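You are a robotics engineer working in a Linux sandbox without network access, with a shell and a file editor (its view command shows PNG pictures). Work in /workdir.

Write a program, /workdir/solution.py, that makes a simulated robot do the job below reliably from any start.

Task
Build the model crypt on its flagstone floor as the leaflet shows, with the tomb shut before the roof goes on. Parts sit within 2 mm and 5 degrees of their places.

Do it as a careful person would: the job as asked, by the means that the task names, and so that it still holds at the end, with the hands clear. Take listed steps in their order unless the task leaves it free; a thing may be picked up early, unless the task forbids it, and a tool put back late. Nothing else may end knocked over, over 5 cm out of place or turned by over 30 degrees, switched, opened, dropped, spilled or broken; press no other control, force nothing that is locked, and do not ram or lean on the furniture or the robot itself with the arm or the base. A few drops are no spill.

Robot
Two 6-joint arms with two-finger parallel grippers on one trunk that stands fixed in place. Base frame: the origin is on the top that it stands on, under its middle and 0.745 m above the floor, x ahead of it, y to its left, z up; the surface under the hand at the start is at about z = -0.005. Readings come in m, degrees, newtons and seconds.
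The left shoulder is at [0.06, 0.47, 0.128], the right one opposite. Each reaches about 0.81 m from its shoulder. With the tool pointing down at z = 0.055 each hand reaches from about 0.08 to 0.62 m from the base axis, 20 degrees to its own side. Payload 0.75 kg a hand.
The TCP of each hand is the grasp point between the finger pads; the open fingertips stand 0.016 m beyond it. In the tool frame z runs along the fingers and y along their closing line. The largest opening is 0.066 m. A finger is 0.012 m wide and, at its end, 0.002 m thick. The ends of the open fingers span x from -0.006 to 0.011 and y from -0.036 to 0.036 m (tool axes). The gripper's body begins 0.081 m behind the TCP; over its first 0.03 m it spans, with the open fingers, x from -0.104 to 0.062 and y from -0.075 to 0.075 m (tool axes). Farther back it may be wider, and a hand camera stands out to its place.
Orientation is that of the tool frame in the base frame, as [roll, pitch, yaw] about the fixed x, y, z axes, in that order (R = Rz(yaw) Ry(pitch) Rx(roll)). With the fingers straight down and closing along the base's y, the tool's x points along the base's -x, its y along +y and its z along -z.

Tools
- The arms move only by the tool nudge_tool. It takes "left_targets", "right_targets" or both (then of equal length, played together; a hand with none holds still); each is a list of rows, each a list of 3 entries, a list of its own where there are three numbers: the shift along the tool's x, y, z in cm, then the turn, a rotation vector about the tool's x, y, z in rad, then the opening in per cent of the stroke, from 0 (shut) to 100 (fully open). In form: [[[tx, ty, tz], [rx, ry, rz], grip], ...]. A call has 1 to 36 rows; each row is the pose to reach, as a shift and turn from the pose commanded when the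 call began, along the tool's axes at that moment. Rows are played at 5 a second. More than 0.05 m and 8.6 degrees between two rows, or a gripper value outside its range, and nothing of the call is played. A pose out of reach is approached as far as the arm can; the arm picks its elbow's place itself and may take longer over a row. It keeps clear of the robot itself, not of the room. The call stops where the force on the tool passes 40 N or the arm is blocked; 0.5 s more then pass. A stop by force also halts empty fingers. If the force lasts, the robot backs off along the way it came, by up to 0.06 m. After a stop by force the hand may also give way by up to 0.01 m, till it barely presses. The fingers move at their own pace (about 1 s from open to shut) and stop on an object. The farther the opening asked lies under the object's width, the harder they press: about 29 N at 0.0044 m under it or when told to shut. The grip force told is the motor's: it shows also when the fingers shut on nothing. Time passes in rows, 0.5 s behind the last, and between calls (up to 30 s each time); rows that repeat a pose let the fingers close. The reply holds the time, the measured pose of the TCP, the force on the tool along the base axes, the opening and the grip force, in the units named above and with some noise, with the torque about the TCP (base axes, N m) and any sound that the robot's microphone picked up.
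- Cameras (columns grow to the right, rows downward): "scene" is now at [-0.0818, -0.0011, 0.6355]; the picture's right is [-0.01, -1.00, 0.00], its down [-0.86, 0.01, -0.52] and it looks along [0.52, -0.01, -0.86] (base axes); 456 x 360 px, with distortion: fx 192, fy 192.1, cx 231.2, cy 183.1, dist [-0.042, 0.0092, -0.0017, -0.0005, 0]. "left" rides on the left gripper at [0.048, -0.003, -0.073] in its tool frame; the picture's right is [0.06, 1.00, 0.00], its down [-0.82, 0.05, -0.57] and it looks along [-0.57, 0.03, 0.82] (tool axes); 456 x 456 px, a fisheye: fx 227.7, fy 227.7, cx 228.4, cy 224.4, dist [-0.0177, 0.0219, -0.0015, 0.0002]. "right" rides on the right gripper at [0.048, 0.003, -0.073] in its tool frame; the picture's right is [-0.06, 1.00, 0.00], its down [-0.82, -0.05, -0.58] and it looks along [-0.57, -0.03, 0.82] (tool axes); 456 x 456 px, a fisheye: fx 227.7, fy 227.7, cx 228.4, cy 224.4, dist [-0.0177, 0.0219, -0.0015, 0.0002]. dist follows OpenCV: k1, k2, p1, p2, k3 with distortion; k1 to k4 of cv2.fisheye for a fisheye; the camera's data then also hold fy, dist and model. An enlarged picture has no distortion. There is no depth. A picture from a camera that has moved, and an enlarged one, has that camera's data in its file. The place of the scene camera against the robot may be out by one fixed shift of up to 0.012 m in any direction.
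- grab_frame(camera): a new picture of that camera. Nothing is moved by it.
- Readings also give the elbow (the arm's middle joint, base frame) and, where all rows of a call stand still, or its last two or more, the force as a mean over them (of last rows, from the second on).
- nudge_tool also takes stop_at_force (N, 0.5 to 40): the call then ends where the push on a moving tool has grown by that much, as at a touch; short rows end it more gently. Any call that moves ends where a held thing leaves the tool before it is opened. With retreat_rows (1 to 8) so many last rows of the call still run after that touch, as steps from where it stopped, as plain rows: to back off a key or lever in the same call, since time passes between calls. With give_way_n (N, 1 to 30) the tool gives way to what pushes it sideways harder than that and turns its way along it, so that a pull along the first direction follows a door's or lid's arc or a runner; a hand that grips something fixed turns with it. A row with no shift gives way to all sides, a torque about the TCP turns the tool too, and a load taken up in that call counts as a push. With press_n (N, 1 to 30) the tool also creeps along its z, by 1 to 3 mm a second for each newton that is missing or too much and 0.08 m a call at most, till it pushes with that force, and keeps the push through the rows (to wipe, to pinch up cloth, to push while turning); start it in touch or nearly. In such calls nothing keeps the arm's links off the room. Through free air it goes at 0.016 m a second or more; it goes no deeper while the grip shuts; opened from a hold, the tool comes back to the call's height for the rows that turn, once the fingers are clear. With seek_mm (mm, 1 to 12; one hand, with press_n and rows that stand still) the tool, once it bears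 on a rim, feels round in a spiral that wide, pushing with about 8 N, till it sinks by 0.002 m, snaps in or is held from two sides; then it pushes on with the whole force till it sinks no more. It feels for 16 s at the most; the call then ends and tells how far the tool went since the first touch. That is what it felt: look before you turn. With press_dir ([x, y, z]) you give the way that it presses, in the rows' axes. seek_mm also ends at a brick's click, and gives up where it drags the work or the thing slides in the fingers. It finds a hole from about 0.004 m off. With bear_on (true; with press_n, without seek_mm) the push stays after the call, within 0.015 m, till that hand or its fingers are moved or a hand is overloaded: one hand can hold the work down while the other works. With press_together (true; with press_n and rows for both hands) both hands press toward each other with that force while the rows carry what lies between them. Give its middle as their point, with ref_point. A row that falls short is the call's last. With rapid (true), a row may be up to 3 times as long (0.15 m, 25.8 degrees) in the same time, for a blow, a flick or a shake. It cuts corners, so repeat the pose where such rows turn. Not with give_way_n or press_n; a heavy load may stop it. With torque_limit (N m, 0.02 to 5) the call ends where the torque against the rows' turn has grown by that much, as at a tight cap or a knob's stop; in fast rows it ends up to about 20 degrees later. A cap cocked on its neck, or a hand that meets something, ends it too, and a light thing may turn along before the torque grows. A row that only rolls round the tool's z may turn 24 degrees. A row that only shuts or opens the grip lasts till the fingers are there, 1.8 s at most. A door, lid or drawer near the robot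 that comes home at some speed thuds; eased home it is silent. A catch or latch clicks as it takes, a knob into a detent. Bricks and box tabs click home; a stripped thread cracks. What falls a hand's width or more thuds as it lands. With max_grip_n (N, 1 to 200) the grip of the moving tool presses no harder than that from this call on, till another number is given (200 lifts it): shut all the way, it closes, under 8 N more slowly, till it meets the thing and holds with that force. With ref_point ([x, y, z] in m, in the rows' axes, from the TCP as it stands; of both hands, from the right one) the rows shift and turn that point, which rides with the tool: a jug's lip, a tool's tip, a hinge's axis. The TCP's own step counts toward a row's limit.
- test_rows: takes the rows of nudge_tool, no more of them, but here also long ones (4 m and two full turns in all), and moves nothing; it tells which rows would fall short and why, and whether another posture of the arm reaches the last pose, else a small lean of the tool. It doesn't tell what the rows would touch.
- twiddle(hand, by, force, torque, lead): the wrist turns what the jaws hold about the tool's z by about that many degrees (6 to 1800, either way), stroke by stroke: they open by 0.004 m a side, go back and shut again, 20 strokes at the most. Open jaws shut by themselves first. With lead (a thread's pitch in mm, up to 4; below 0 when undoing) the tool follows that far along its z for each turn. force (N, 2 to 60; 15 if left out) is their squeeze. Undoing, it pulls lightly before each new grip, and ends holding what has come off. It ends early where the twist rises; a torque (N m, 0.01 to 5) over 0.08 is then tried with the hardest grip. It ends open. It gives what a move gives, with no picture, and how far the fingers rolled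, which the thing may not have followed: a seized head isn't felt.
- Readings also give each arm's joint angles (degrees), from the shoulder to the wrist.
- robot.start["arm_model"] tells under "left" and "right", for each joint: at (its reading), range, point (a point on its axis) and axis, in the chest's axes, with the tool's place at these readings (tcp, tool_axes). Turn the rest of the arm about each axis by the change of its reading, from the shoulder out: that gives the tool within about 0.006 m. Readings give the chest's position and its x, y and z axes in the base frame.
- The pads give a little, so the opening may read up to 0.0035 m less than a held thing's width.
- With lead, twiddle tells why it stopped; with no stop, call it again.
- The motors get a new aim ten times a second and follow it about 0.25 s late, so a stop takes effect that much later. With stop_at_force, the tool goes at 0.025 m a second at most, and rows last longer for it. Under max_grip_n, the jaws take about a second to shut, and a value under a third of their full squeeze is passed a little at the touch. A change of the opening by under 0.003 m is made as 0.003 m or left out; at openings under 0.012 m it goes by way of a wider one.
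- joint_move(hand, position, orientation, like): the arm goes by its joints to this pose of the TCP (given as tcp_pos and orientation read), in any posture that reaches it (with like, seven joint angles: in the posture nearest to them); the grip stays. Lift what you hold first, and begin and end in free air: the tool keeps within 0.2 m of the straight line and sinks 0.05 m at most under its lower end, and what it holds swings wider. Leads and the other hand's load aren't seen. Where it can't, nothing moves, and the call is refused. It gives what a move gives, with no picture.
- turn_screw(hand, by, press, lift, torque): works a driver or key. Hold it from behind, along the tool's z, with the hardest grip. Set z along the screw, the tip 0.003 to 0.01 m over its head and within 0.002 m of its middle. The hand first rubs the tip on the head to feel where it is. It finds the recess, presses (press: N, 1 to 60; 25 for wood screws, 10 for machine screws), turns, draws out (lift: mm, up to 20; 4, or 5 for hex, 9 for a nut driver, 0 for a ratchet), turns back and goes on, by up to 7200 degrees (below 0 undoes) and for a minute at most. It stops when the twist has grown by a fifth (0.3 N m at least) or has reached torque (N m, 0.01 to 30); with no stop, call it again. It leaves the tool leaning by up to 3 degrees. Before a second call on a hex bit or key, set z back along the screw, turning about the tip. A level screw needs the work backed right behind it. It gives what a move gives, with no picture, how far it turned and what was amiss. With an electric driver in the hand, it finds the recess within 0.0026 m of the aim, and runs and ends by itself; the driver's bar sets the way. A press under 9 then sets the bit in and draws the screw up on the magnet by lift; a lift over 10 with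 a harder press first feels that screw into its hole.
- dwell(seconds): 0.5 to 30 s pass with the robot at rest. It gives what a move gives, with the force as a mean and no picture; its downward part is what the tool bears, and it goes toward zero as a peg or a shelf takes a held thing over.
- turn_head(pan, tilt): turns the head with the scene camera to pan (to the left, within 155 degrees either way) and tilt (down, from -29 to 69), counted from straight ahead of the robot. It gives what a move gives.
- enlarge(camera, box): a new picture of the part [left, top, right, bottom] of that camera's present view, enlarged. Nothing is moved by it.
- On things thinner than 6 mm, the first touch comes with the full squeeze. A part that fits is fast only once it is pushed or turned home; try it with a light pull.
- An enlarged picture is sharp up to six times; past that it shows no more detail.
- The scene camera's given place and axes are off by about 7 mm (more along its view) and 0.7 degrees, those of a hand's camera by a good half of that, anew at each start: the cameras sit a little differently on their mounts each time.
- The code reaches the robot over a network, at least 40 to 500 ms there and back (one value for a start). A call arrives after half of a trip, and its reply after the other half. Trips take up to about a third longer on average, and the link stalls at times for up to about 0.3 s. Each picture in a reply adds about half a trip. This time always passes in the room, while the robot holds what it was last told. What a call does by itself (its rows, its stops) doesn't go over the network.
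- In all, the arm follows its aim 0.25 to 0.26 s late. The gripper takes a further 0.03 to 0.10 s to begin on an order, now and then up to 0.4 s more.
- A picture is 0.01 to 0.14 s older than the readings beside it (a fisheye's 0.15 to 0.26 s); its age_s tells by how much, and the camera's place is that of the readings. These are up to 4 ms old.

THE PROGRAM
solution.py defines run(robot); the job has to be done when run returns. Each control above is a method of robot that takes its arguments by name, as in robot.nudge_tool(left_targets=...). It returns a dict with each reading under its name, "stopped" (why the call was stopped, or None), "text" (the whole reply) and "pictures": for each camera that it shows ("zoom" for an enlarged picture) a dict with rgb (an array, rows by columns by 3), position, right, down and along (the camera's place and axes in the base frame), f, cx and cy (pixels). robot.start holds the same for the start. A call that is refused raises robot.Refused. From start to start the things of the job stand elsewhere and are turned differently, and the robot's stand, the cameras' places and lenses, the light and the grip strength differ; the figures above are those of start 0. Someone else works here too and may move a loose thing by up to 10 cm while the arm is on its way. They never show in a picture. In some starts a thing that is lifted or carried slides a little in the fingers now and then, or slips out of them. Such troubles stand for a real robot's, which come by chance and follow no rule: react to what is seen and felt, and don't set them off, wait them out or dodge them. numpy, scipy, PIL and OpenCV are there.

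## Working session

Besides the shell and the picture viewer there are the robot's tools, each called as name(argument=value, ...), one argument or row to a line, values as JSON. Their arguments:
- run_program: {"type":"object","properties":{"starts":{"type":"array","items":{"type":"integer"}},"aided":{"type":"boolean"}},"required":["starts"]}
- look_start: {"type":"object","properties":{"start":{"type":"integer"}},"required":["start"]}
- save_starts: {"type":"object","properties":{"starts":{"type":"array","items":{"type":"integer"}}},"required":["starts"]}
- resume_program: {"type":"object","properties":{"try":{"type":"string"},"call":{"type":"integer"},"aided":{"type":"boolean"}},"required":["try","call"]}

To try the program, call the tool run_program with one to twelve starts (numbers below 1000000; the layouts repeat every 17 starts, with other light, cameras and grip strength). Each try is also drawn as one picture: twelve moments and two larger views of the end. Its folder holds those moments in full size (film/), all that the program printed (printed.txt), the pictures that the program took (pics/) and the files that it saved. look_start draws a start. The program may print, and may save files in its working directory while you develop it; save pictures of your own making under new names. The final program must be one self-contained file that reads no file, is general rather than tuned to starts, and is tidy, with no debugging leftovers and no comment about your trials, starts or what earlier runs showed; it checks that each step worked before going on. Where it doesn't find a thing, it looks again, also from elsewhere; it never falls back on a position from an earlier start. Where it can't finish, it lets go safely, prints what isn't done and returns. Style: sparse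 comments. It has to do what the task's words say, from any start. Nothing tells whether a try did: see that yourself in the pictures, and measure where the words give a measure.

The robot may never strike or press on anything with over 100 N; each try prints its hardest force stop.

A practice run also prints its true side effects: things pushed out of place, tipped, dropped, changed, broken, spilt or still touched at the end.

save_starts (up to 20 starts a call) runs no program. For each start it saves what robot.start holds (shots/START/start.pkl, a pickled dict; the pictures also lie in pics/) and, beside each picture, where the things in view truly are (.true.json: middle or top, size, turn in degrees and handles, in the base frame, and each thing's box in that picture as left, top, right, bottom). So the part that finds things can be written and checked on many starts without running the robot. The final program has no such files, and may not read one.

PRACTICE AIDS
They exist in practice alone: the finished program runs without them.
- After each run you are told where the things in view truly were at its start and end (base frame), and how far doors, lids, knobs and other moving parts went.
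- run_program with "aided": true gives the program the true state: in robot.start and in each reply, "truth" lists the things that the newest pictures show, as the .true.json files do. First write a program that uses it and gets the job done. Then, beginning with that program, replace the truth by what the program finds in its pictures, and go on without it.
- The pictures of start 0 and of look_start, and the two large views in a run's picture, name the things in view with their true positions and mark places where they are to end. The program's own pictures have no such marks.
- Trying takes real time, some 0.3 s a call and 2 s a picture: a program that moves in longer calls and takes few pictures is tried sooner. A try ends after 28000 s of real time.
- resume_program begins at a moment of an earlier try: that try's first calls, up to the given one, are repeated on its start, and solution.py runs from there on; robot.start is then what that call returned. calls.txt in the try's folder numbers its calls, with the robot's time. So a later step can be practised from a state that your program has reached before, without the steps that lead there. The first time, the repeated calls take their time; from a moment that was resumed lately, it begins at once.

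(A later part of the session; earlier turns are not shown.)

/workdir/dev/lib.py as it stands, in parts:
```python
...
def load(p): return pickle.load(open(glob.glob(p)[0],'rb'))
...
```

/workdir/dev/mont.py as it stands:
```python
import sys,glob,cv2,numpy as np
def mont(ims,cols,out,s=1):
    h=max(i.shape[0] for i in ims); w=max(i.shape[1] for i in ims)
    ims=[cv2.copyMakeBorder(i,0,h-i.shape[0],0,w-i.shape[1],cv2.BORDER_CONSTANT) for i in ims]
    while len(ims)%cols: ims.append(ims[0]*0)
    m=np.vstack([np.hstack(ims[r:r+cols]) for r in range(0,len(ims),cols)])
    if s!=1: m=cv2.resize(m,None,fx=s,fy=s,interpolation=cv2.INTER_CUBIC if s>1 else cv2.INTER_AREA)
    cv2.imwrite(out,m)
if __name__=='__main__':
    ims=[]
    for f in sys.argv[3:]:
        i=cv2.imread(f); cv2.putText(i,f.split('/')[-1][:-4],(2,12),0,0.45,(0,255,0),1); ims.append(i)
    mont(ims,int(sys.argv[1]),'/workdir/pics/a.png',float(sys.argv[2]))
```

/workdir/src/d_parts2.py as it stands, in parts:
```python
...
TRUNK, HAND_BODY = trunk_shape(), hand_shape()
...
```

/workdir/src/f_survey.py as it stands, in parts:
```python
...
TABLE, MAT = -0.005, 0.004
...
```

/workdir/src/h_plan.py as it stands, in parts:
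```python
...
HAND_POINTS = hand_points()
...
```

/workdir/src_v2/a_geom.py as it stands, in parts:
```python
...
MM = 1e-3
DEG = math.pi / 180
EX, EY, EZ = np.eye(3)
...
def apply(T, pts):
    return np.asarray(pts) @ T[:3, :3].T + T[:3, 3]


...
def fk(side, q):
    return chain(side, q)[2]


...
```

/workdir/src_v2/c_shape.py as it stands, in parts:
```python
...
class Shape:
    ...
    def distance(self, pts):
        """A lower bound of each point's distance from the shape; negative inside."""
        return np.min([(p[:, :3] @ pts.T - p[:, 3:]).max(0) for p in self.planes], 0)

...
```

```bash
cd /workdir; head -c 2200 runs/022_start114/printed.txt; cd dev; python3 - <<'E'
from lib import *
import re,collections
o=load('/workdir/runs/022*/o.pkl')
c=collections.Counter(re.sub(r'[\d.]+','N',t)[:330] for q,t in o)
for k,n in c.most_common(8): print(n,k)
E
```

```text
{'stopped': None, 'text': "left hand would fall short: row 2, 3, 4 (row 2: the arm would meet the robot's body; short by 0.009 m and 0.0 degrees; no clear posture reaches the last pose from here; it does with the tool turned by [10.0, 4.0, 10.0] degrees about the base axes)", 'left hand would fall short': "row 2, 3, 4 (row 2: the arm would meet the robot's body; short by 0.009 m and 0.0 degrees; no clear posture reaches the last pose from here; it does with the tool turned by [10.0, 4.0, 10.0] degrees about the base axes)"}
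clock: 393.9
left_tcp_pos: [0.1701, 0.326, 0.0462]
left_orientation: [179.0, -41.4, 22.5]
left_ft_force: [-1.7, -0.6, 2.4]
left_torque: [0.05, 0.01, 0.02]
left_gripper_width: 0.066
left_gripper_force: 0.0
left_joint angles: [94.0, -9.5, 0.0, 151.9, -41.4, 65.0, -36.5]
left_elbow: [0.059, 0.4609, 0.4341]
left hand out of reach, approached as far as the arm can: row 2 (row 2: the arm would meet the robot's body; short by 0.009 m and 0.0 degrees)
right_tcp_pos: [0.3738, -0.4757, 0.2207]
right_orientation: [-178.5, -1.3, -90.1]
right_ft_force: [3.8, 0.1, 0.6]
right_torque: [0.01, -0.05, -0.06]
right_gripper_width: 0.066
right_gripper_force: 0.0
right_joint angles: [-0.2, -9.5, 0.0, 102.1, -1.3, 86.0, -90.1]
right_elbow: [0.069, -0.47, 0.4339]
left joints allow a turn about the tool's z of: [30.0, -10.0]
chest position: [0.0002, -0.0001, 0.128]
chest axes: [[1.0, 0.0, 0.0], [0.0, 1.0, 0.0], [0.0, 0.0, 1.0]]
head pan, tilt: [-0.1, 58.1] None
clock: 395.3
left_tcp_pos: [0.1657, 0.3308, 0.0502]
left_orientation: [-179.9, -42.0, 22.4]
left_ft_force: [1.4, 0.3, -3.9]
left_torque: [-0.04, -0.03, -0.06]
left_gripper_width: 0.066
left_gripper_force: 0.1
left_joint angles: [95.4, -10.3, 0.0, 151.9, -40.0, 67.2, -36.7]
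left_elbow: [0.0599, 0.4648, 0.4341]
right_tcp_pos: [0.3738, -0.4757, 0.2207]
right_orientation: [-178.5, -1.3, -90.1]
right_f None
500 187.91158390045166
                                                                                                                                                                                                                                                                                                   391 every row is in reach
27 left hand would fall short: row N (row N: the arm would meet the robot's body; short by N m and N degrees; no clear posture reaches the last pose from here; it does with the tool turned by [N, N, -N] degrees about the base axes)
14 left hand would fall short: row N (row N: the arm would meet the robot's body; short by N m and N degrees; no clear posture reaches the last pose from here; it does with the tool turned by [-N, N, N] degrees about the base axes)
11 left hand would fall short: row N (row N: joint N at its end (N is at the shoulder); short by N m and N degrees; another posture of the arm reaches the last pose)
10 left hand would fall short: row N, N (row N: the arm would meet the robot's body; short by N m and N degrees; no clear posture reaches the last pose from here)
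7 left hand would fall short: row N (row N: the arm would meet the robot's body; short by N m and N degrees; no clear posture reaches the last pose from here)
6 left hand would fall short: row N, N, N (row N: the arm would meet the robot's body; short by N m and N degrees; no clear posture reaches the last pose from here)
6 left hand would fall short: row N (row N: the arm would meet the robot's body; short by N m and N degrees; no clear posture reaches the last pose from here; it does with the tool turned by [N, -N, -N] degrees about the base axes)
```

```bash
cd /workdir/dev; python3 - <<'E'
from lib import *
import re,collections
np.set_printoptions(precision=0)
o=load('/workdir/runs/022*/o.pkl')
print([ (q/DEG).round()[[1,2,4]].tolist()+re.findall(r'joint (\d)',t) for q,t in o if 'its end' in t][:8])
o=[(q,t) for q,t in o if 'its end' not in t]
o.append((np.array([-94,-9.5,151.9,41.4,65,36.5])*DEG,'body'))
def H(q): return apply(fk('left',q),HAND_POINTS[:,:3]+EY*HAND_POINTS[:,3:4]*.033)
bad=np.array(['body' in t for q,t in o])
P=np.array([H(q) for q,t in o])
d=np.array([TRUNK.distance(p-EZ*TABLE).min() for p in P])/MM
print(np.sort(d[bad])); print(np.sort(d[~bad])[:60]); print(d[-1])
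for i in np.flatnonzero(bad&(d>12)): 
    k=TRUNK.distance(P[i]-EZ*TABLE).argmin(); print(o[i][0]/DEG,'%.0f'%d[i],HAND_POINTS[k,:3]/MM,P[i,k]/MM,re.findall(r'short by ([\d.]+)',o[i][1]))
print([ (j['range']) for j in load('/workdir/shots/0/start.pkl')['arm_model']['left']['joints']] if 'joints' in load('/workdir/shots/0/start.pkl')['arm_model']['left'] else load('/workdir/shots/0/start.pkl')['arm_model']['left'].keys())
E
```

```text
[[-4.0, 126.0, 61.0, '6'], [-4.0, 142.0, 22.0, '6'], [-41.0, 162.0, 27.0, '6'], [-9.0, 128.0, 44.0, '6'], [25.0, 130.0, 77.0, '6'], [-3.0, 144.0, 77.0, '6'], [8.0, 137.0, 23.0, '6'], [-18.0, 136.0, 30.0, '6']]
[-62. -61. -60. -55. -53. -53. -47. -45. -44. -42. -42. -41. -41. -40. -39. -39. -38. -37. -36. -35. -33. -33. -30. -26. -26. -24. -23. -21. -20. -20. -19. -17. -17. -17. -16. -16. -16. -15. -14.
 -12. -12. -10. -10.  -9.  -9.  -8.  -8.  -8.  -7.  -7.  -7.  -7.  -7.  -6.  -6.  -5.  -5.  -5.  -5.  -3.  -2.  -2.  -2.  -1.  -1.   0.   1.   1.   1.   2.   3.   3.   3.   4.   5.   5.   9.   9.
  10.  10.  11.  12.  13.  14.  14.  15.  16.  16.  18.  18.  19.  20.  22.  25.]
[-33. -24. -21. -21. -19. -11. -10.  -7.  -7.  -6.  -5.  -4.  -4.  -3.  -0.   1.   1.   2.   3.   3.   3.   3.   4.   4.   4.   4.   5.   6.   7.   8.   8.   9.   9.   9.  10.  11.  11.  11.  11.
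  12.  12.  14.  14.  15.  16.  16.  17.  17.  18.  18.  18.  18.  19.  19.  20.  20.  20.  21.  21.  22.]
19.880203178573474
[ -19.  -17.  162.   63.   37. -140.] 16 [  25.   76. -111.] [157. 473.  85.] ['0.006']
[-107.  -18.  164.  -58.   16.   -5.] 16 [  25.   76. -111.] [ 24. 379.  68.] ['0.006']
[ -94.    6.  146.  -56.   72. -102.] 22 [-113.    8. -108.] [ 34. 369.  90.] ['0.008']
[-43. -28. 150.   4.  66. 120.] 14 [-25. -76. -81.] [132. 439. 156.] ['0.007']
[-33. -14. 152.  28.  53.  14.] 25 [ 25. -76. -81.] [148. 410.  89.] ['0.009']
[-91. -13. 156. -45.  48. -49.] 18 [-3.  6.  6.] [-42. 342.  16.] ['0.02']
[ -70.   -1.  151.  -53.   48. -125.] 13 [-113.  -25. -122.] [ 87. 379.  84.] ['0.009']
[-53. -29. 159.  31.  17. 143.] 15 [-113.  -25. -108.] [135. 411.  86.] ['0.003']
[-95. -22. 157.  16.  17. 141.] 12 [-113.  -25. -122.] [ 37. 379.  92.] ['0.004']
[-13. -40. 165. -22.  19. 103.] 18 [ 25. -76. -96.] [157. 450.  92.] ['0.006']
[-30. -25. 162. -20.  26.   5.] 19 [  63.   18. -100.] [140. 410.  89.] ['0.009']
[-45. -14. 140.  -2.  82. -73.] 14 [10.  2. 16.] [122. 398.  83.] ['0.008']
[-94. -10. 152.  41.  65.  36.] 20 [-25. -76. -81.] [ 74. 370.  90.] []
dict_keys(['at', 'range', 'point', 'axis', 'slides', 'tcp', 'tool_axes'])
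```

```bash
cd /workdir/dev; python3 - <<'E'
from lib import *
import re,collections
np.set_printoptions(precision=0)
o=load('/workdir/runs/022*/o.pkl')
for q,t in o:
    if 'its end' in t: print(q/DEG,t[28:200])
print(load('/workdir/shots/0/start.pkl')['arm_model']['left']['range'])
print(np.sort([q[5]/DEG for q,t in o if 'every' in t])[[0,1,2,3,-4,-3,-2,-1]])
E
cat p1.py
```

```text
[-101.   -4.  126.   49.   61.  147.] row 6 (row 6: joint 6 at its end (1 is at the shoulder); short by 0.004 m and 33.0 degrees; another posture of the arm reaches the last pose)
[ -28.   -4.  142.  -39.   22. -145.] row 6 (row 6: joint 6 at its end (1 is at the shoulder); short by 0.004 m and 19.0 degrees; another posture of the arm reaches the last pose)
[-88. -41. 162.  76.  27. 108.] row 6 (row 6: joint 6 at its end (1 is at the shoulder); short by 0.004 m and 18.0 degrees; another posture of the arm reaches the last pose)
[-92.  -9. 128.  25.  44. 149.] row 6 (row 6: joint 6 at its end (1 is at the shoulder); short by 0.004 m and 25.0 degrees; another posture of the arm reaches the last pose)
[ -32.   25.  130.  -51.   77. -118.] row 6 (row 6: joint 6 at its end (1 is at the shoulder); short by 0.006 m and 88.0 degrees; another posture of the arm reaches the last pose)
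[-99.  -3. 144.  55.  77. 123.] row 6 (row 6: joint 6 at its end (1 is at the shoulder); short by 0.003 m and 59.0 degrees; another posture of the arm reaches the last pose)
[-106.    8.  137.   69.   23.  127.] row 5, 6 (row 5: joint 6 at its end (1 is at the shoulder); short by 0.01 m and 46.0 degrees; another posture of the arm reaches the last pose)
[-84. -18. 136.  34.  30. 138.] row 6 (row 6: joint 6 at its end (1 is at the shoulder); short by 0.003 m and 22.0 degrees; another posture of the arm reaches the last pose)
[ -27.   13.  131.  -67.   71. -139.] row 6 (row 6: joint 6 at its end (1 is at the shoulder); short by 0.005 m and 49.0 degrees; another posture of the arm reaches the last pose)
[ -29.  -19.  152.  -40.   39. -133.] row 6 (row 6: joint 6 at its end (1 is at the shoulder); short by 0.004 m and 35.0 degrees; another posture of the arm reaches the last pose)
[-62. -15. 152.  49.  26. 149.] row 6 (row 6: joint 6 at its end (1 is at the shoulder); short by 0.003 m and 19.0 degrees; another posture of the arm reaches the last pose)
[ -15.  -35.  155.  -50.   37. -135.] row 6 (row 6: joint 6 at its end (1 is at the shoulder); short by 0.003 m and 22.0 degrees; another posture of the arm reaches the last pose)
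[-103.   13.  125.   75.   45.  150.] row 5, 6 (row 5: joint 6 at its end (1 is at the shoulder); short by 0.009 m and 49.0 degrees; another posture of the arm reaches the last pose)
[-106.   -5.  144.   66.   22.  140.] row 5, 6 (row 5: joint 6 at its end (1 is at the shoulder); short by 0.008 m and 36.0 degrees; another posture of the arm reaches the last pose)
[-98.  -7. 150.  67.  31. 144.] row 5, 6 (row 5: joint 6 at its end (1 is at the shoulder); short by 0.006 m and 43.0 degrees; another posture of the arm reaches the last pose)
[-101.   16.  122.   74.   58.  139.] row 5, 6 (row 5: joint 6 at its end (1 is at the shoulder); short by 0.01 m and 64.0 degrees; another posture of the arm reaches the last pose)
[[-175.0, 175.0], [-104.0, 70.0], [0.0, 0.0], [2.0, 178.0], [-175.0, 175.0], [-105.0, 126.0], [-175.0, 175.0]]
[-150. -149. -148. -146.  145.  145.  146.  149.]
from lib import *
from multiprocessing import Pool
import lib
lib.note=lambda *a: print('   ',*a)
cv2.setNumThreads(1)
det=load('det.pkl')
class R: start=load('/workdir/shots/0/start.pkl')
def one(n):
    t0=time.time(); arms=[Arm(R,s) for s in SHOULDER]; b=Bench(); _,b.mat,b.mat_half,th=det[n]
    K={k.name:k for k in (FLOOR,LEAFLET,PILLAR_RACK,WALL_RACK)+PARTS}
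    for name,T in th:
        t=Thing(K.get(name,WALL),T,None); t.name=name; b.things.append(t)
    out=[]; lv=[]
    for step in STEPS:
        for _ in range(20):
            goals=[g for g in step if g not in [t.goal for t in b.things]]
            if not goals: break
            try: leg=next_leg(b,arms,goals)
            except Trouble as e: out.append('FAIL '+goals[0].name); break
            a=leg.arm; A,B=leg.start@leg.G,leg.end@leg.G; ter=Terrain(b,[leg.thing])
            tiers=ter.tiers(np.array([A,B]),np.array([leg.width]*2))
            a.q=route(a,shifted(A,EZ*.05),ter)[-1]; a.q=a.joints(A); a.held,a.hold,a.width=leg.thing,inv(leg.G),leg.width
            p=route(a,shifted(B,EZ*.02),ter); a.q=p[-1]; a.held=None
            out.append('%s%s%s%.1f%s'%(a.side[0].upper(),leg.thing.name[:2],':' if leg.goal else '>>',leg.cost,'' if leg.cost<1.5 else '(%.0f/%.0f t%d%d)'%(math.acos(min(1,-A[2,2]))/DEG,math.acos(min(1,-B[2,2]))/DEG,*tiers)))
            leg.thing.T,leg.thing.goal=leg.end,leg.goal
    print(n,int(n)%17,'%.0fs'%(time.time()-t0),len(out),' '.join(o for o in out if '(' in o or 'FAIL' in o or sys.argv[1:]),flush=True)
Pool(2).map(one,sys.argv[1:] or [n for n in det if int(n)>100 or n=='30'],1)
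```

```bash
cd /workdir && wc -l src/*.py && ls dev runs
```

```text
   133 src/a_geom.py
    58 src/b_view.py
   162 src/c_shape.py
   156 src/d_parts.py
   109 src/d_parts2.py
   168 src/e_fit.py
   348 src/f_survey.py
   251 src/g_arm.py
   214 src/h_plan.py
   496 src/i_build.py
    40 src/z_dev.py
  2135 total
dev:
c1.py
c2.py
cal20.pkl
cal21.pkl
cal27.pkl
cal30.pkl
cal31.pkl
cp.py
d1.py
det.pkl
ed.py
exp1.py
exp2.py
exp3.py
exp4.py
exp5.py
exp6.py
exp7.py
exp8.py
f1.py
kv.py
lg.sh
lib.py
m1.py
m2.py
m3.py
mkov.py
mont.py
mv.py
ov.pkl
p1.py
resume.pkl
sm.sh
st.py
t1.py
t2.py
t3.py
t4.py

runs:
002_start1
003_start15
004_start15
005_start15
006_start14
006_start15
007_start15
008_start20
008_start21
008_start27
008_start30
008_start31
009_start15
010_start102
010_start103
010_start104
010_start105
010_start106
010_start107
010_start108
010_start109
010_start110
010_start111
010_start112
010_start113
011_start114
011_start115
011_start116
011_start117
011_start118
012_start107
013_start107
014_start102
014_start103
015_start102
015_start103
016_start102
017_start102
018_start102
018_start103
019_start104
019_start105
020_start112
020_start114
020_start115
020_start116
021_start114
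022_start114
```

```bash
cd /workdir && cat src/a_geom.py src/b_view.py src/c_shape.py
```

```text
import contextlib
import itertools
import math

import cv2
import numpy as np
from numpy.linalg import inv
from scipy.optimize import linear_sum_assignment
from scipy.spatial.transform import Rotation

MM = 1e-3
DEG = math.pi / 180
EX, EY, EZ = np.eye(3)


# ---------------------------------------------------------------- geometry

def rot(v):
    return cv2.Rodrigues(np.asarray(v, float))[0]


def rotvec(R):
    w = np.array([R[2, 1] - R[1, 2], R[0, 2] - R[2, 0], R[1, 0] - R[0, 1]]) / 2
    s, c = math.sqrt(w @ w), (R[0, 0] + R[1, 1] + R[2, 2] - 1) / 2
    if c < -0.99:
        return Rotation.from_matrix(R).as_rotvec()
    return w * (math.atan2(s, c) / s) if s > 1e-12 else w


def rx(a):
    c, s = math.cos(a), math.sin(a)
    return np.array([[1, 0, 0], [0, c, -s], [0, s, c]])


def ry(a):
    c, s = math.cos(a), math.sin(a)
    return np.array([[c, 0, s], [0, 1, 0], [-s, 0, c]])


def rz(a):
    c, s = math.cos(a), math.sin(a)
    return np.array([[c, -s, 0], [s, c, 0], [0, 0, 1]])


def pose(p=(0, 0, 0), R=None):
    T = np.eye(4)
    T[:3, 3] = p
    if R is not None:
        T[:3, :3] = R
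    return T


def apply(T, pts):
    return np.asarray(pts) @ T[:3, :3].T + T[:3, 3]


def norm(v):
    return np.sqrt(np.einsum("...i,...i", v, v))


def unit(v):
    return np.asarray(v) / np.maximum(norm(v), 1e-12)[..., None]


def shifted(T, d):
    return T + pose(d) - np.eye(4)


def moved(T, d):
    """T shifted by d[:3] and turned about its own origin by d[3:], both in outer axes."""
    return pose(T[:3, 3] + d[:3], rot(d[3:]) @ T[:3, :3])


def delta(A, B):
    """The d for which moved(A, d) is B."""
    return np.r_[B[:3, 3] - A[:3, 3], rotvec(B[:3, :3] @ A[:3, :3].T)]


def blend(A, B, t):
    return moved(A, t * delta(A, B))


def wrap(a):
    return (a + math.pi) % (2 * math.pi) - math.pi


def yaw_of(T):
    return math.atan2(T[1, 0], T[0, 0])


# ---------------------------------------------------------------- kinematics

SHOULDER = {"left": np.array([0.06, 0.47, 0.128]), "right": np.array([0.06, -0.47, 0.128])}
UPPER, FORE, HAND = math.hypot(0.05955, 0.3), 0.3, 0.1997
CRANK = math.atan2(0.05955, 0.3)
LIMITS = np.array([[-150, -95, 20, -170, 12, -172], [150, 68, 172, 170, 124, 172]]) * DEG


def chain(side, q):
    """Elbow, wrist and tool pose at the six joint angles q."""
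    R = rz(q[0])
    elbow = SHOULDER[side] + UPPER * (R @ ry(q[1] + CRANK))[:, 2]
    R = R @ ry(q[1] + q[2])
    wrist = elbow + FORE * R[:, 2]
    R = R @ rz(q[3]) @ ry(q[4]) @ rz(q[5])
    return elbow, wrist, pose(wrist + HAND * R[:, 2], R)


def fk(side, q):
    return chain(side, q)[2]


def ik(side, T):
    """The joint angles for one tool pose or many. Out of reach, the arm stretches toward the pose."""
    w = T[..., :3, 3] - HAND * T[..., :3, 2] - SHOULDER[side]
    x, y, z = np.moveaxis(w, -1, 0)
    c = np.clip((norm(w) ** 2 - UPPER ** 2 - FORE ** 2) / (2 * UPPER * FORE), -1, math.cos(11 * DEG))
    bend, waist = np.arccos(c), np.arctan2(y, x)
    slope = bend + np.arctan2(np.hypot(x, y), z) - np.arctan2(FORE * np.sin(bend), UPPER + FORE * c)
    across = np.stack([-np.sin(waist), np.cos(waist), 0 * waist], -1)
    fore = np.stack([np.sin(slope) * np.cos(waist), np.sin(slope) * np.sin(waist), np.cos(slope)], -1)
    M = np.stack([np.cross(across, fore), across, fore], -2) @ T[..., :3, :3]
    return np.stack([waist, slope - bend - CRANK, bend + CRANK, np.arctan2(M[..., 1, 2], M[..., 0, 2]),
                     np.arccos(np.clip(M[..., 2, 2], -1, 1)), np.arctan2(M[..., 2, 1], -M[..., 2, 0])], -1)


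def jacobian(side, q):
    elbow, wrist, T = chain(side, q)
    across = rz(q[0])[:, 1]
    fore = rz(q[0]) @ ry(q[1] + q[2])
    axes = np.array([EZ, across, across, fore[:, 2], (fore @ rz(q[3]))[:, 1], T[:3, 2]])
    points = np.array([SHOULDER[side], SHOULDER[side], elbow, wrist, wrist, wrist])
    return np.c_[np.cross(axes, T[:3, 3] - points), axes].T


# ---------------------------------------------------------------- pictures

class View:
    """An undistorted picture and the pose T of its camera."""

    def __init__(self, picture):
        self.rgb = np.ascontiguousarray(picture["rgb"])
        self.f, self.c = picture["f"], np.array([picture["cx"], picture["cy"]])
        u, _, vt = np.linalg.svd(np.c_[picture["right"], picture["down"], picture["along"]])
        self.T = pose(picture["position"], u @ vt)
        self.size = np.array(self.rgb.shape[1::-1])
        self.soft = cv2.GaussianBlur(self.rgb.astype(np.float32), (0, 0), 0.6)
        self.grain = 1 + 0.7 * float(np.percentile(norm(self.soft[2::5, ::5] - self.soft[:-2:5, ::5]), 30))

    def project(self, pts):
        p = (pts - self.T[:3, 3]) @ self.T[:3, :3]
        return self.c + self.f * p[..., :2] / np.maximum(p[..., 2:], 1e-3)

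    def rays(self, uv):
        d = (np.asarray(uv, float) - self.c) / self.f
        return np.concatenate([d, np.ones_like(d[..., :1])], -1) @ self.T[:3, :3].T

    def on_level(self, uv, z):
        d = self.rays(uv)
        return self.T[:3, 3] + d * (z - self.T[2, 3]) / d[..., 2:]

    def holds(self, uv, margin=2):
        return np.all((uv > margin) & (uv < self.size - 1 - margin), -1)


def sample(image, uv):
    flat = np.ascontiguousarray(uv, np.float32).reshape(-1, 2)
    n = len(flat)
    grid = np.pad(flat, ((0, -n % 512 if n else 512), (0, 0))).reshape(-1, 512, 2)
    out = cv2.remap(image, grid, None, cv2.INTER_LINEAR, borderMode=cv2.BORDER_REPLICATE)
    return out.reshape(-1, *image.shape[2:])[:n].reshape(uv.shape[:-1] + image.shape[2:])


def stitch(tiles):
    """One picture from enlargements that were taken from the same camera pose."""
    f = float(np.median([t["f"] for t in tiles]))
    spans = np.array([[(np.array(p) - (t["cx"], t["cy"])) * f / t["f"] for p in ((0, 0), t["rgb"].shape[1::-1])]
                      for t in tiles])
    low = np.floor(spans[:, 0].min(0))
    size = tuple(int(n) for n in spans[:, 1].max(0) - low)
    total = np.zeros(size[::-1] + (4,), np.float32)
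    for t, span in zip(tiles, spans):
        ramps = [np.clip(np.minimum(np.arange(n), np.arange(n)[::-1]) - 1, 0, 8) for n in t["rgb"].shape[:2]]
        weight = np.outer(*ramps)[..., None].astype(np.float32)
        M = np.c_[np.eye(2) * f / t["f"], span[0] - low]
        total += cv2.warpAffine(np.concatenate([t["rgb"] * weight, weight], 2), M, size)
    for reach, weight in ((5, 1e-2), (15, 1e-4), (61, 1e-6)):
        total += weight * cv2.GaussianBlur(total, (reach, reach), 0)
    total += 1e-8 * total.mean((0, 1))
    rgb = (total[..., :3] / total[..., 3:]).round().astype(np.uint8)
    return dict(tiles[0], rgb=rgb, f=f, cx=-low[0], cy=-low[1])


# ---------------------------------------------------------------- shapes

FINE, CREASE, OUTLINE = -1, 0, 1
COLOURS = ("stone", "sand", "dark", "flame", "water", "gold", "mat", "any", "shaded stone", "shaded sand")


def shaded(colour, normal):
    """Stone and sand look darker and warmer on faces that don't look up."""
    return (colour + 8 * np.isin(colour, (0, 1)) * (normal[:, 2] < 0.6)).astype(int)


class Shape:
    """Convex solids and visible edges, given in mm and kept in m."""

    def __init__(self):
        self.planes, self.corners, self.edges, self.spots, self.cache = [], [], [], np.zeros((0, 7)), {}

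    def edge(self, a, b, n1=EZ, n2=None, dark=(0, 0, 0), style=CREASE):
        """dark points to the darker side if that is known."""
        self.edges.append(np.r_[np.multiply(a, MM), np.multiply(b, MM), n1, n1 if n2 is None else n2, dark, style])

    def patch(self, ring, normal=EZ, inside=0, colour=None, style=CREASE):
        """A flat outline whose inside is darker (1), lighter (-1) or either (0)."""
        ring = np.array(ring, float)
        for a, b in zip(ring, np.roll(ring, -1, 0)):
            side = unit(np.cross(normal, b - a))
            self.edge(a, b, normal, dark=side * inside * np.sign(side @ (ring.mean(0) - a)), style=style)
        if colour:
            self.paint(ring, normal, colour)

    def paint(self, ring, normal, colour):
        """Spreads spots of a colour over a face, in place of those that were there."""
        sides = np.roll(ring, -1, 0) - ring
        inward = unit(np.cross(normal, sides))
        inward *= np.sign(np.sum(inward * (ring.mean(0) - ring), 1))[:, None]

        def depth(pts):
            return (pts @ inward.T - np.sum(inward * ring, 1)).min(1) - 3 * np.abs((pts - ring[0]) @ normal)

        reach = norm(ring - ring.mean(0)).max()
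        steps = np.arange(-12, 13) * max(2.5, reach / 12)
        u = unit(sides[np.argmax(norm(sides))])
        pts = (ring.mean(0) + steps[:, None, None] * u + steps[:, None] * np.cross(normal, u)).reshape(-1, 3)
        pts = pts[depth(pts) > 0.9]
        fresh = np.c_[pts * MM, np.tile(np.r_[normal, COLOURS.index(colour)], (len(pts), 1))]
        self.spots = np.r_[self.spots[depth(self.spots[:, :3] / MM) < -1.5], fresh]

    def loft(self, *rings, colour=None, smooth=False, lines=True, skip=()):
        """The convex solid through rings of equally many corners; skip lists rings that show no edge."""
        rings = np.array(rings, float)
        middle, n = rings.mean((0, 1)), rings.shape[1]

        def face(pts):
            normal = unit(np.cross(pts - pts[0], np.roll(pts, -1, 0) - pts[0]).sum(0))
            normal *= np.sign(normal @ (pts.mean(0) - middle))
            planes.append(np.r_[normal, (rings @ normal).max() * MM])
            if colour:
                self.paint(pts, normal, colour)
            return normal

        planes = []
        bands = [[face(rings[0])] * n]
        for a, b in zip(rings, rings[1:]):
            bands.append([face(np.array([a[i - 1], a[i], b[i], b[i - 1]])) for i in range(n)])
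        bands.append([face(rings[-1])] * n)
        for k, i in itertools.product(range(len(rings) * lines), range(n)):
            if k not in skip:
                soft = bands[k][i] @ bands[k + 1][i] > 0.85
                self.edge(rings[k, i - 1], rings[k, i], bands[k][i], bands[k + 1][i], style=OUTLINE * soft)
            if k:
                self.edge(rings[k - 1, i], rings[k, i], bands[k][i], bands[k][(i + 1) % n], style=OUTLINE * smooth)
        self.planes.append(np.array(planes))
        self.corners.append(rings.reshape(-1, 3) * MM)
        return self

    def box(self, x, y, z, **how):
        return self.loft(*[[(x[0], y[0], h), (x[1], y[0], h), (x[1], y[1], h), (x[0], y[1], h)] for h in z], **how)

    def add(self, shape, T):
        e, R = np.array(shape.edges), T[:3, :3].T
        self.edges += list(np.c_[apply(T, e[:, :3]), apply(T, e[:, 3:6]), e[:, 6:15] @ np.kron(np.eye(3), R), e[:, 15]])
        self.planes += [np.c_[p[:, :3] @ R, p[:, 3] + p[:, :3] @ R @ T[:3, 3]] for p in shape.planes]
        self.corners += [apply(T, corners) for corners in shape.corners]
        return self

    def done(self):
        self.vertices = np.concatenate(self.corners)
        self.low, self.high = self.vertices.min(0), self.vertices.max(0)
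        self.middle, self.radius = (self.low + self.high) / 2, norm(self.high - self.low) / 2
        return self

    def marks(self, spacing):
        """Points along the edges: place, tangent, both face normals, dark side, style."""
        level = round(2 * math.log2(max(spacing, 0.4 * MM) / MM))
        if level not in self.cache:
            e = np.array(self.edges)
            count = np.maximum(np.round(norm(e[:, 3:6] - e[:, :3]) / (MM * 2 ** (level / 2))), 1).astype(int)
            t = np.concatenate([(np.arange(n) + 0.5) / n for n in count])[:, None]
            e = np.repeat(e, count, 0)
            self.cache[level] = np.c_[e[:, :3] * (1 - t) + e[:, 3:6] * t, unit(e[:, 3:6] - e[:, :3]), e[:, 6:]]
        return self.cache[level]

    def hides(self, eye, pts, grow=-0.08 * MM):
        """Which of the points lie behind this shape as seen from eye (all in its own frame)."""
        d = pts - eye
        t = np.clip(d @ (self.middle - eye) / np.sum(d * d, 1), 0, 1)
        near = np.flatnonzero(norm(eye + d * t[:, None] - self.middle) < self.radius + abs(grow))
        hidden = np.zeros(len(pts), bool)
        for planes in self.planes if len(near) else ():
            room = (planes[:, 3] + grow - planes[:, :3] @ eye)[:, None]
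            rate = planes[:, :3] @ d[near].T + 1e-15
            t = room / rate
            hidden[near] |= np.where(rate < 0, t, 0).max(0) < np.where(rate > 0, t, 1).min(0)
        return hidden

    def distance(self, pts):
        """A lower bound of each point's distance from the shape; negative inside."""
        return np.min([(p[:, :3] @ pts.T - p[:, 3:]).max(0) for p in self.planes], 0)

    def seen(self, eye, spacing):
        m = self.marks(spacing)
        sight = unit(eye - m[:, :3])
        a, b = np.sum(sight * m[:, 6:9], 1), np.sum(sight * m[:, 9:12], 1)
        m = m[np.where(m[:, 15] == OUTLINE, a * b < 0, np.maximum(a, b) > 0.1)]
        return m[~self.hides(eye, m[:, :3])]

    def spots_seen(self, eye):
        s = self.spots[np.sum(unit(eye - self.spots[:, :3]) * self.spots[:, 3:6], 1) > 0.25]
        return s[~self.hides(eye, s[:, :3])]

    def sketch(self, sight, R):
        """64 marks and 32 spots that show when the shape is turned by R: offset, tangent, colour or -1."""
        key = tuple(np.round(5 * unit(sight @ R)))
        if key not in self.cache:
            eye = sight @ R + self.middle
            marks, spots = self.seen(eye, self.radius / 14), self.spots_seen(eye)
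            marks, spots = thinned(marks[marks[:, 15] != FINE], 64), thinned(spots[np.argsort(spots[:, 6])], 32)
            rows = np.zeros((96, 7)) - np.eye(7)[6]
            rows[:len(marks), :6] = np.c_[marks[:, :3] - self.middle, marks[:, 3:6]]
            rows[64:64 + len(spots)] = np.c_[spots[:, :3] - self.middle, spots[:, 3:]]
            self.cache[key] = rows
        rows = self.cache[key]
        ways = rows[:, 3:6] @ R.T
        return np.c_[rows[:, :3] @ R.T, ways * (rows[:, 6:] < 0), shaded(rows[:, 6], ways)]


def thinned(rows, count):
    return rows[np.linspace(0, len(rows) - 1, min(count, len(rows))).astype(int)]


def oblong(w, d, z, at=(0, 0)):
    return [(at[0] + x * w / 2, at[1] + y * d / 2, z) for x, y in ((-1, -1), (1, -1), (1, 1), (-1, 1))]


def circle(r, z, at=(0, 0), n=24):
    return [(at[0] + r * math.cos(a), at[1] + r * math.sin(a), z) for a in np.arange(n) * 2 * math.pi / n]


def upright(x, z, y):
    return [(x[0], y, z[0]), (x[1], y, z[0]), (x[1], y, z[1]), (x[0], y, z[1])]
```

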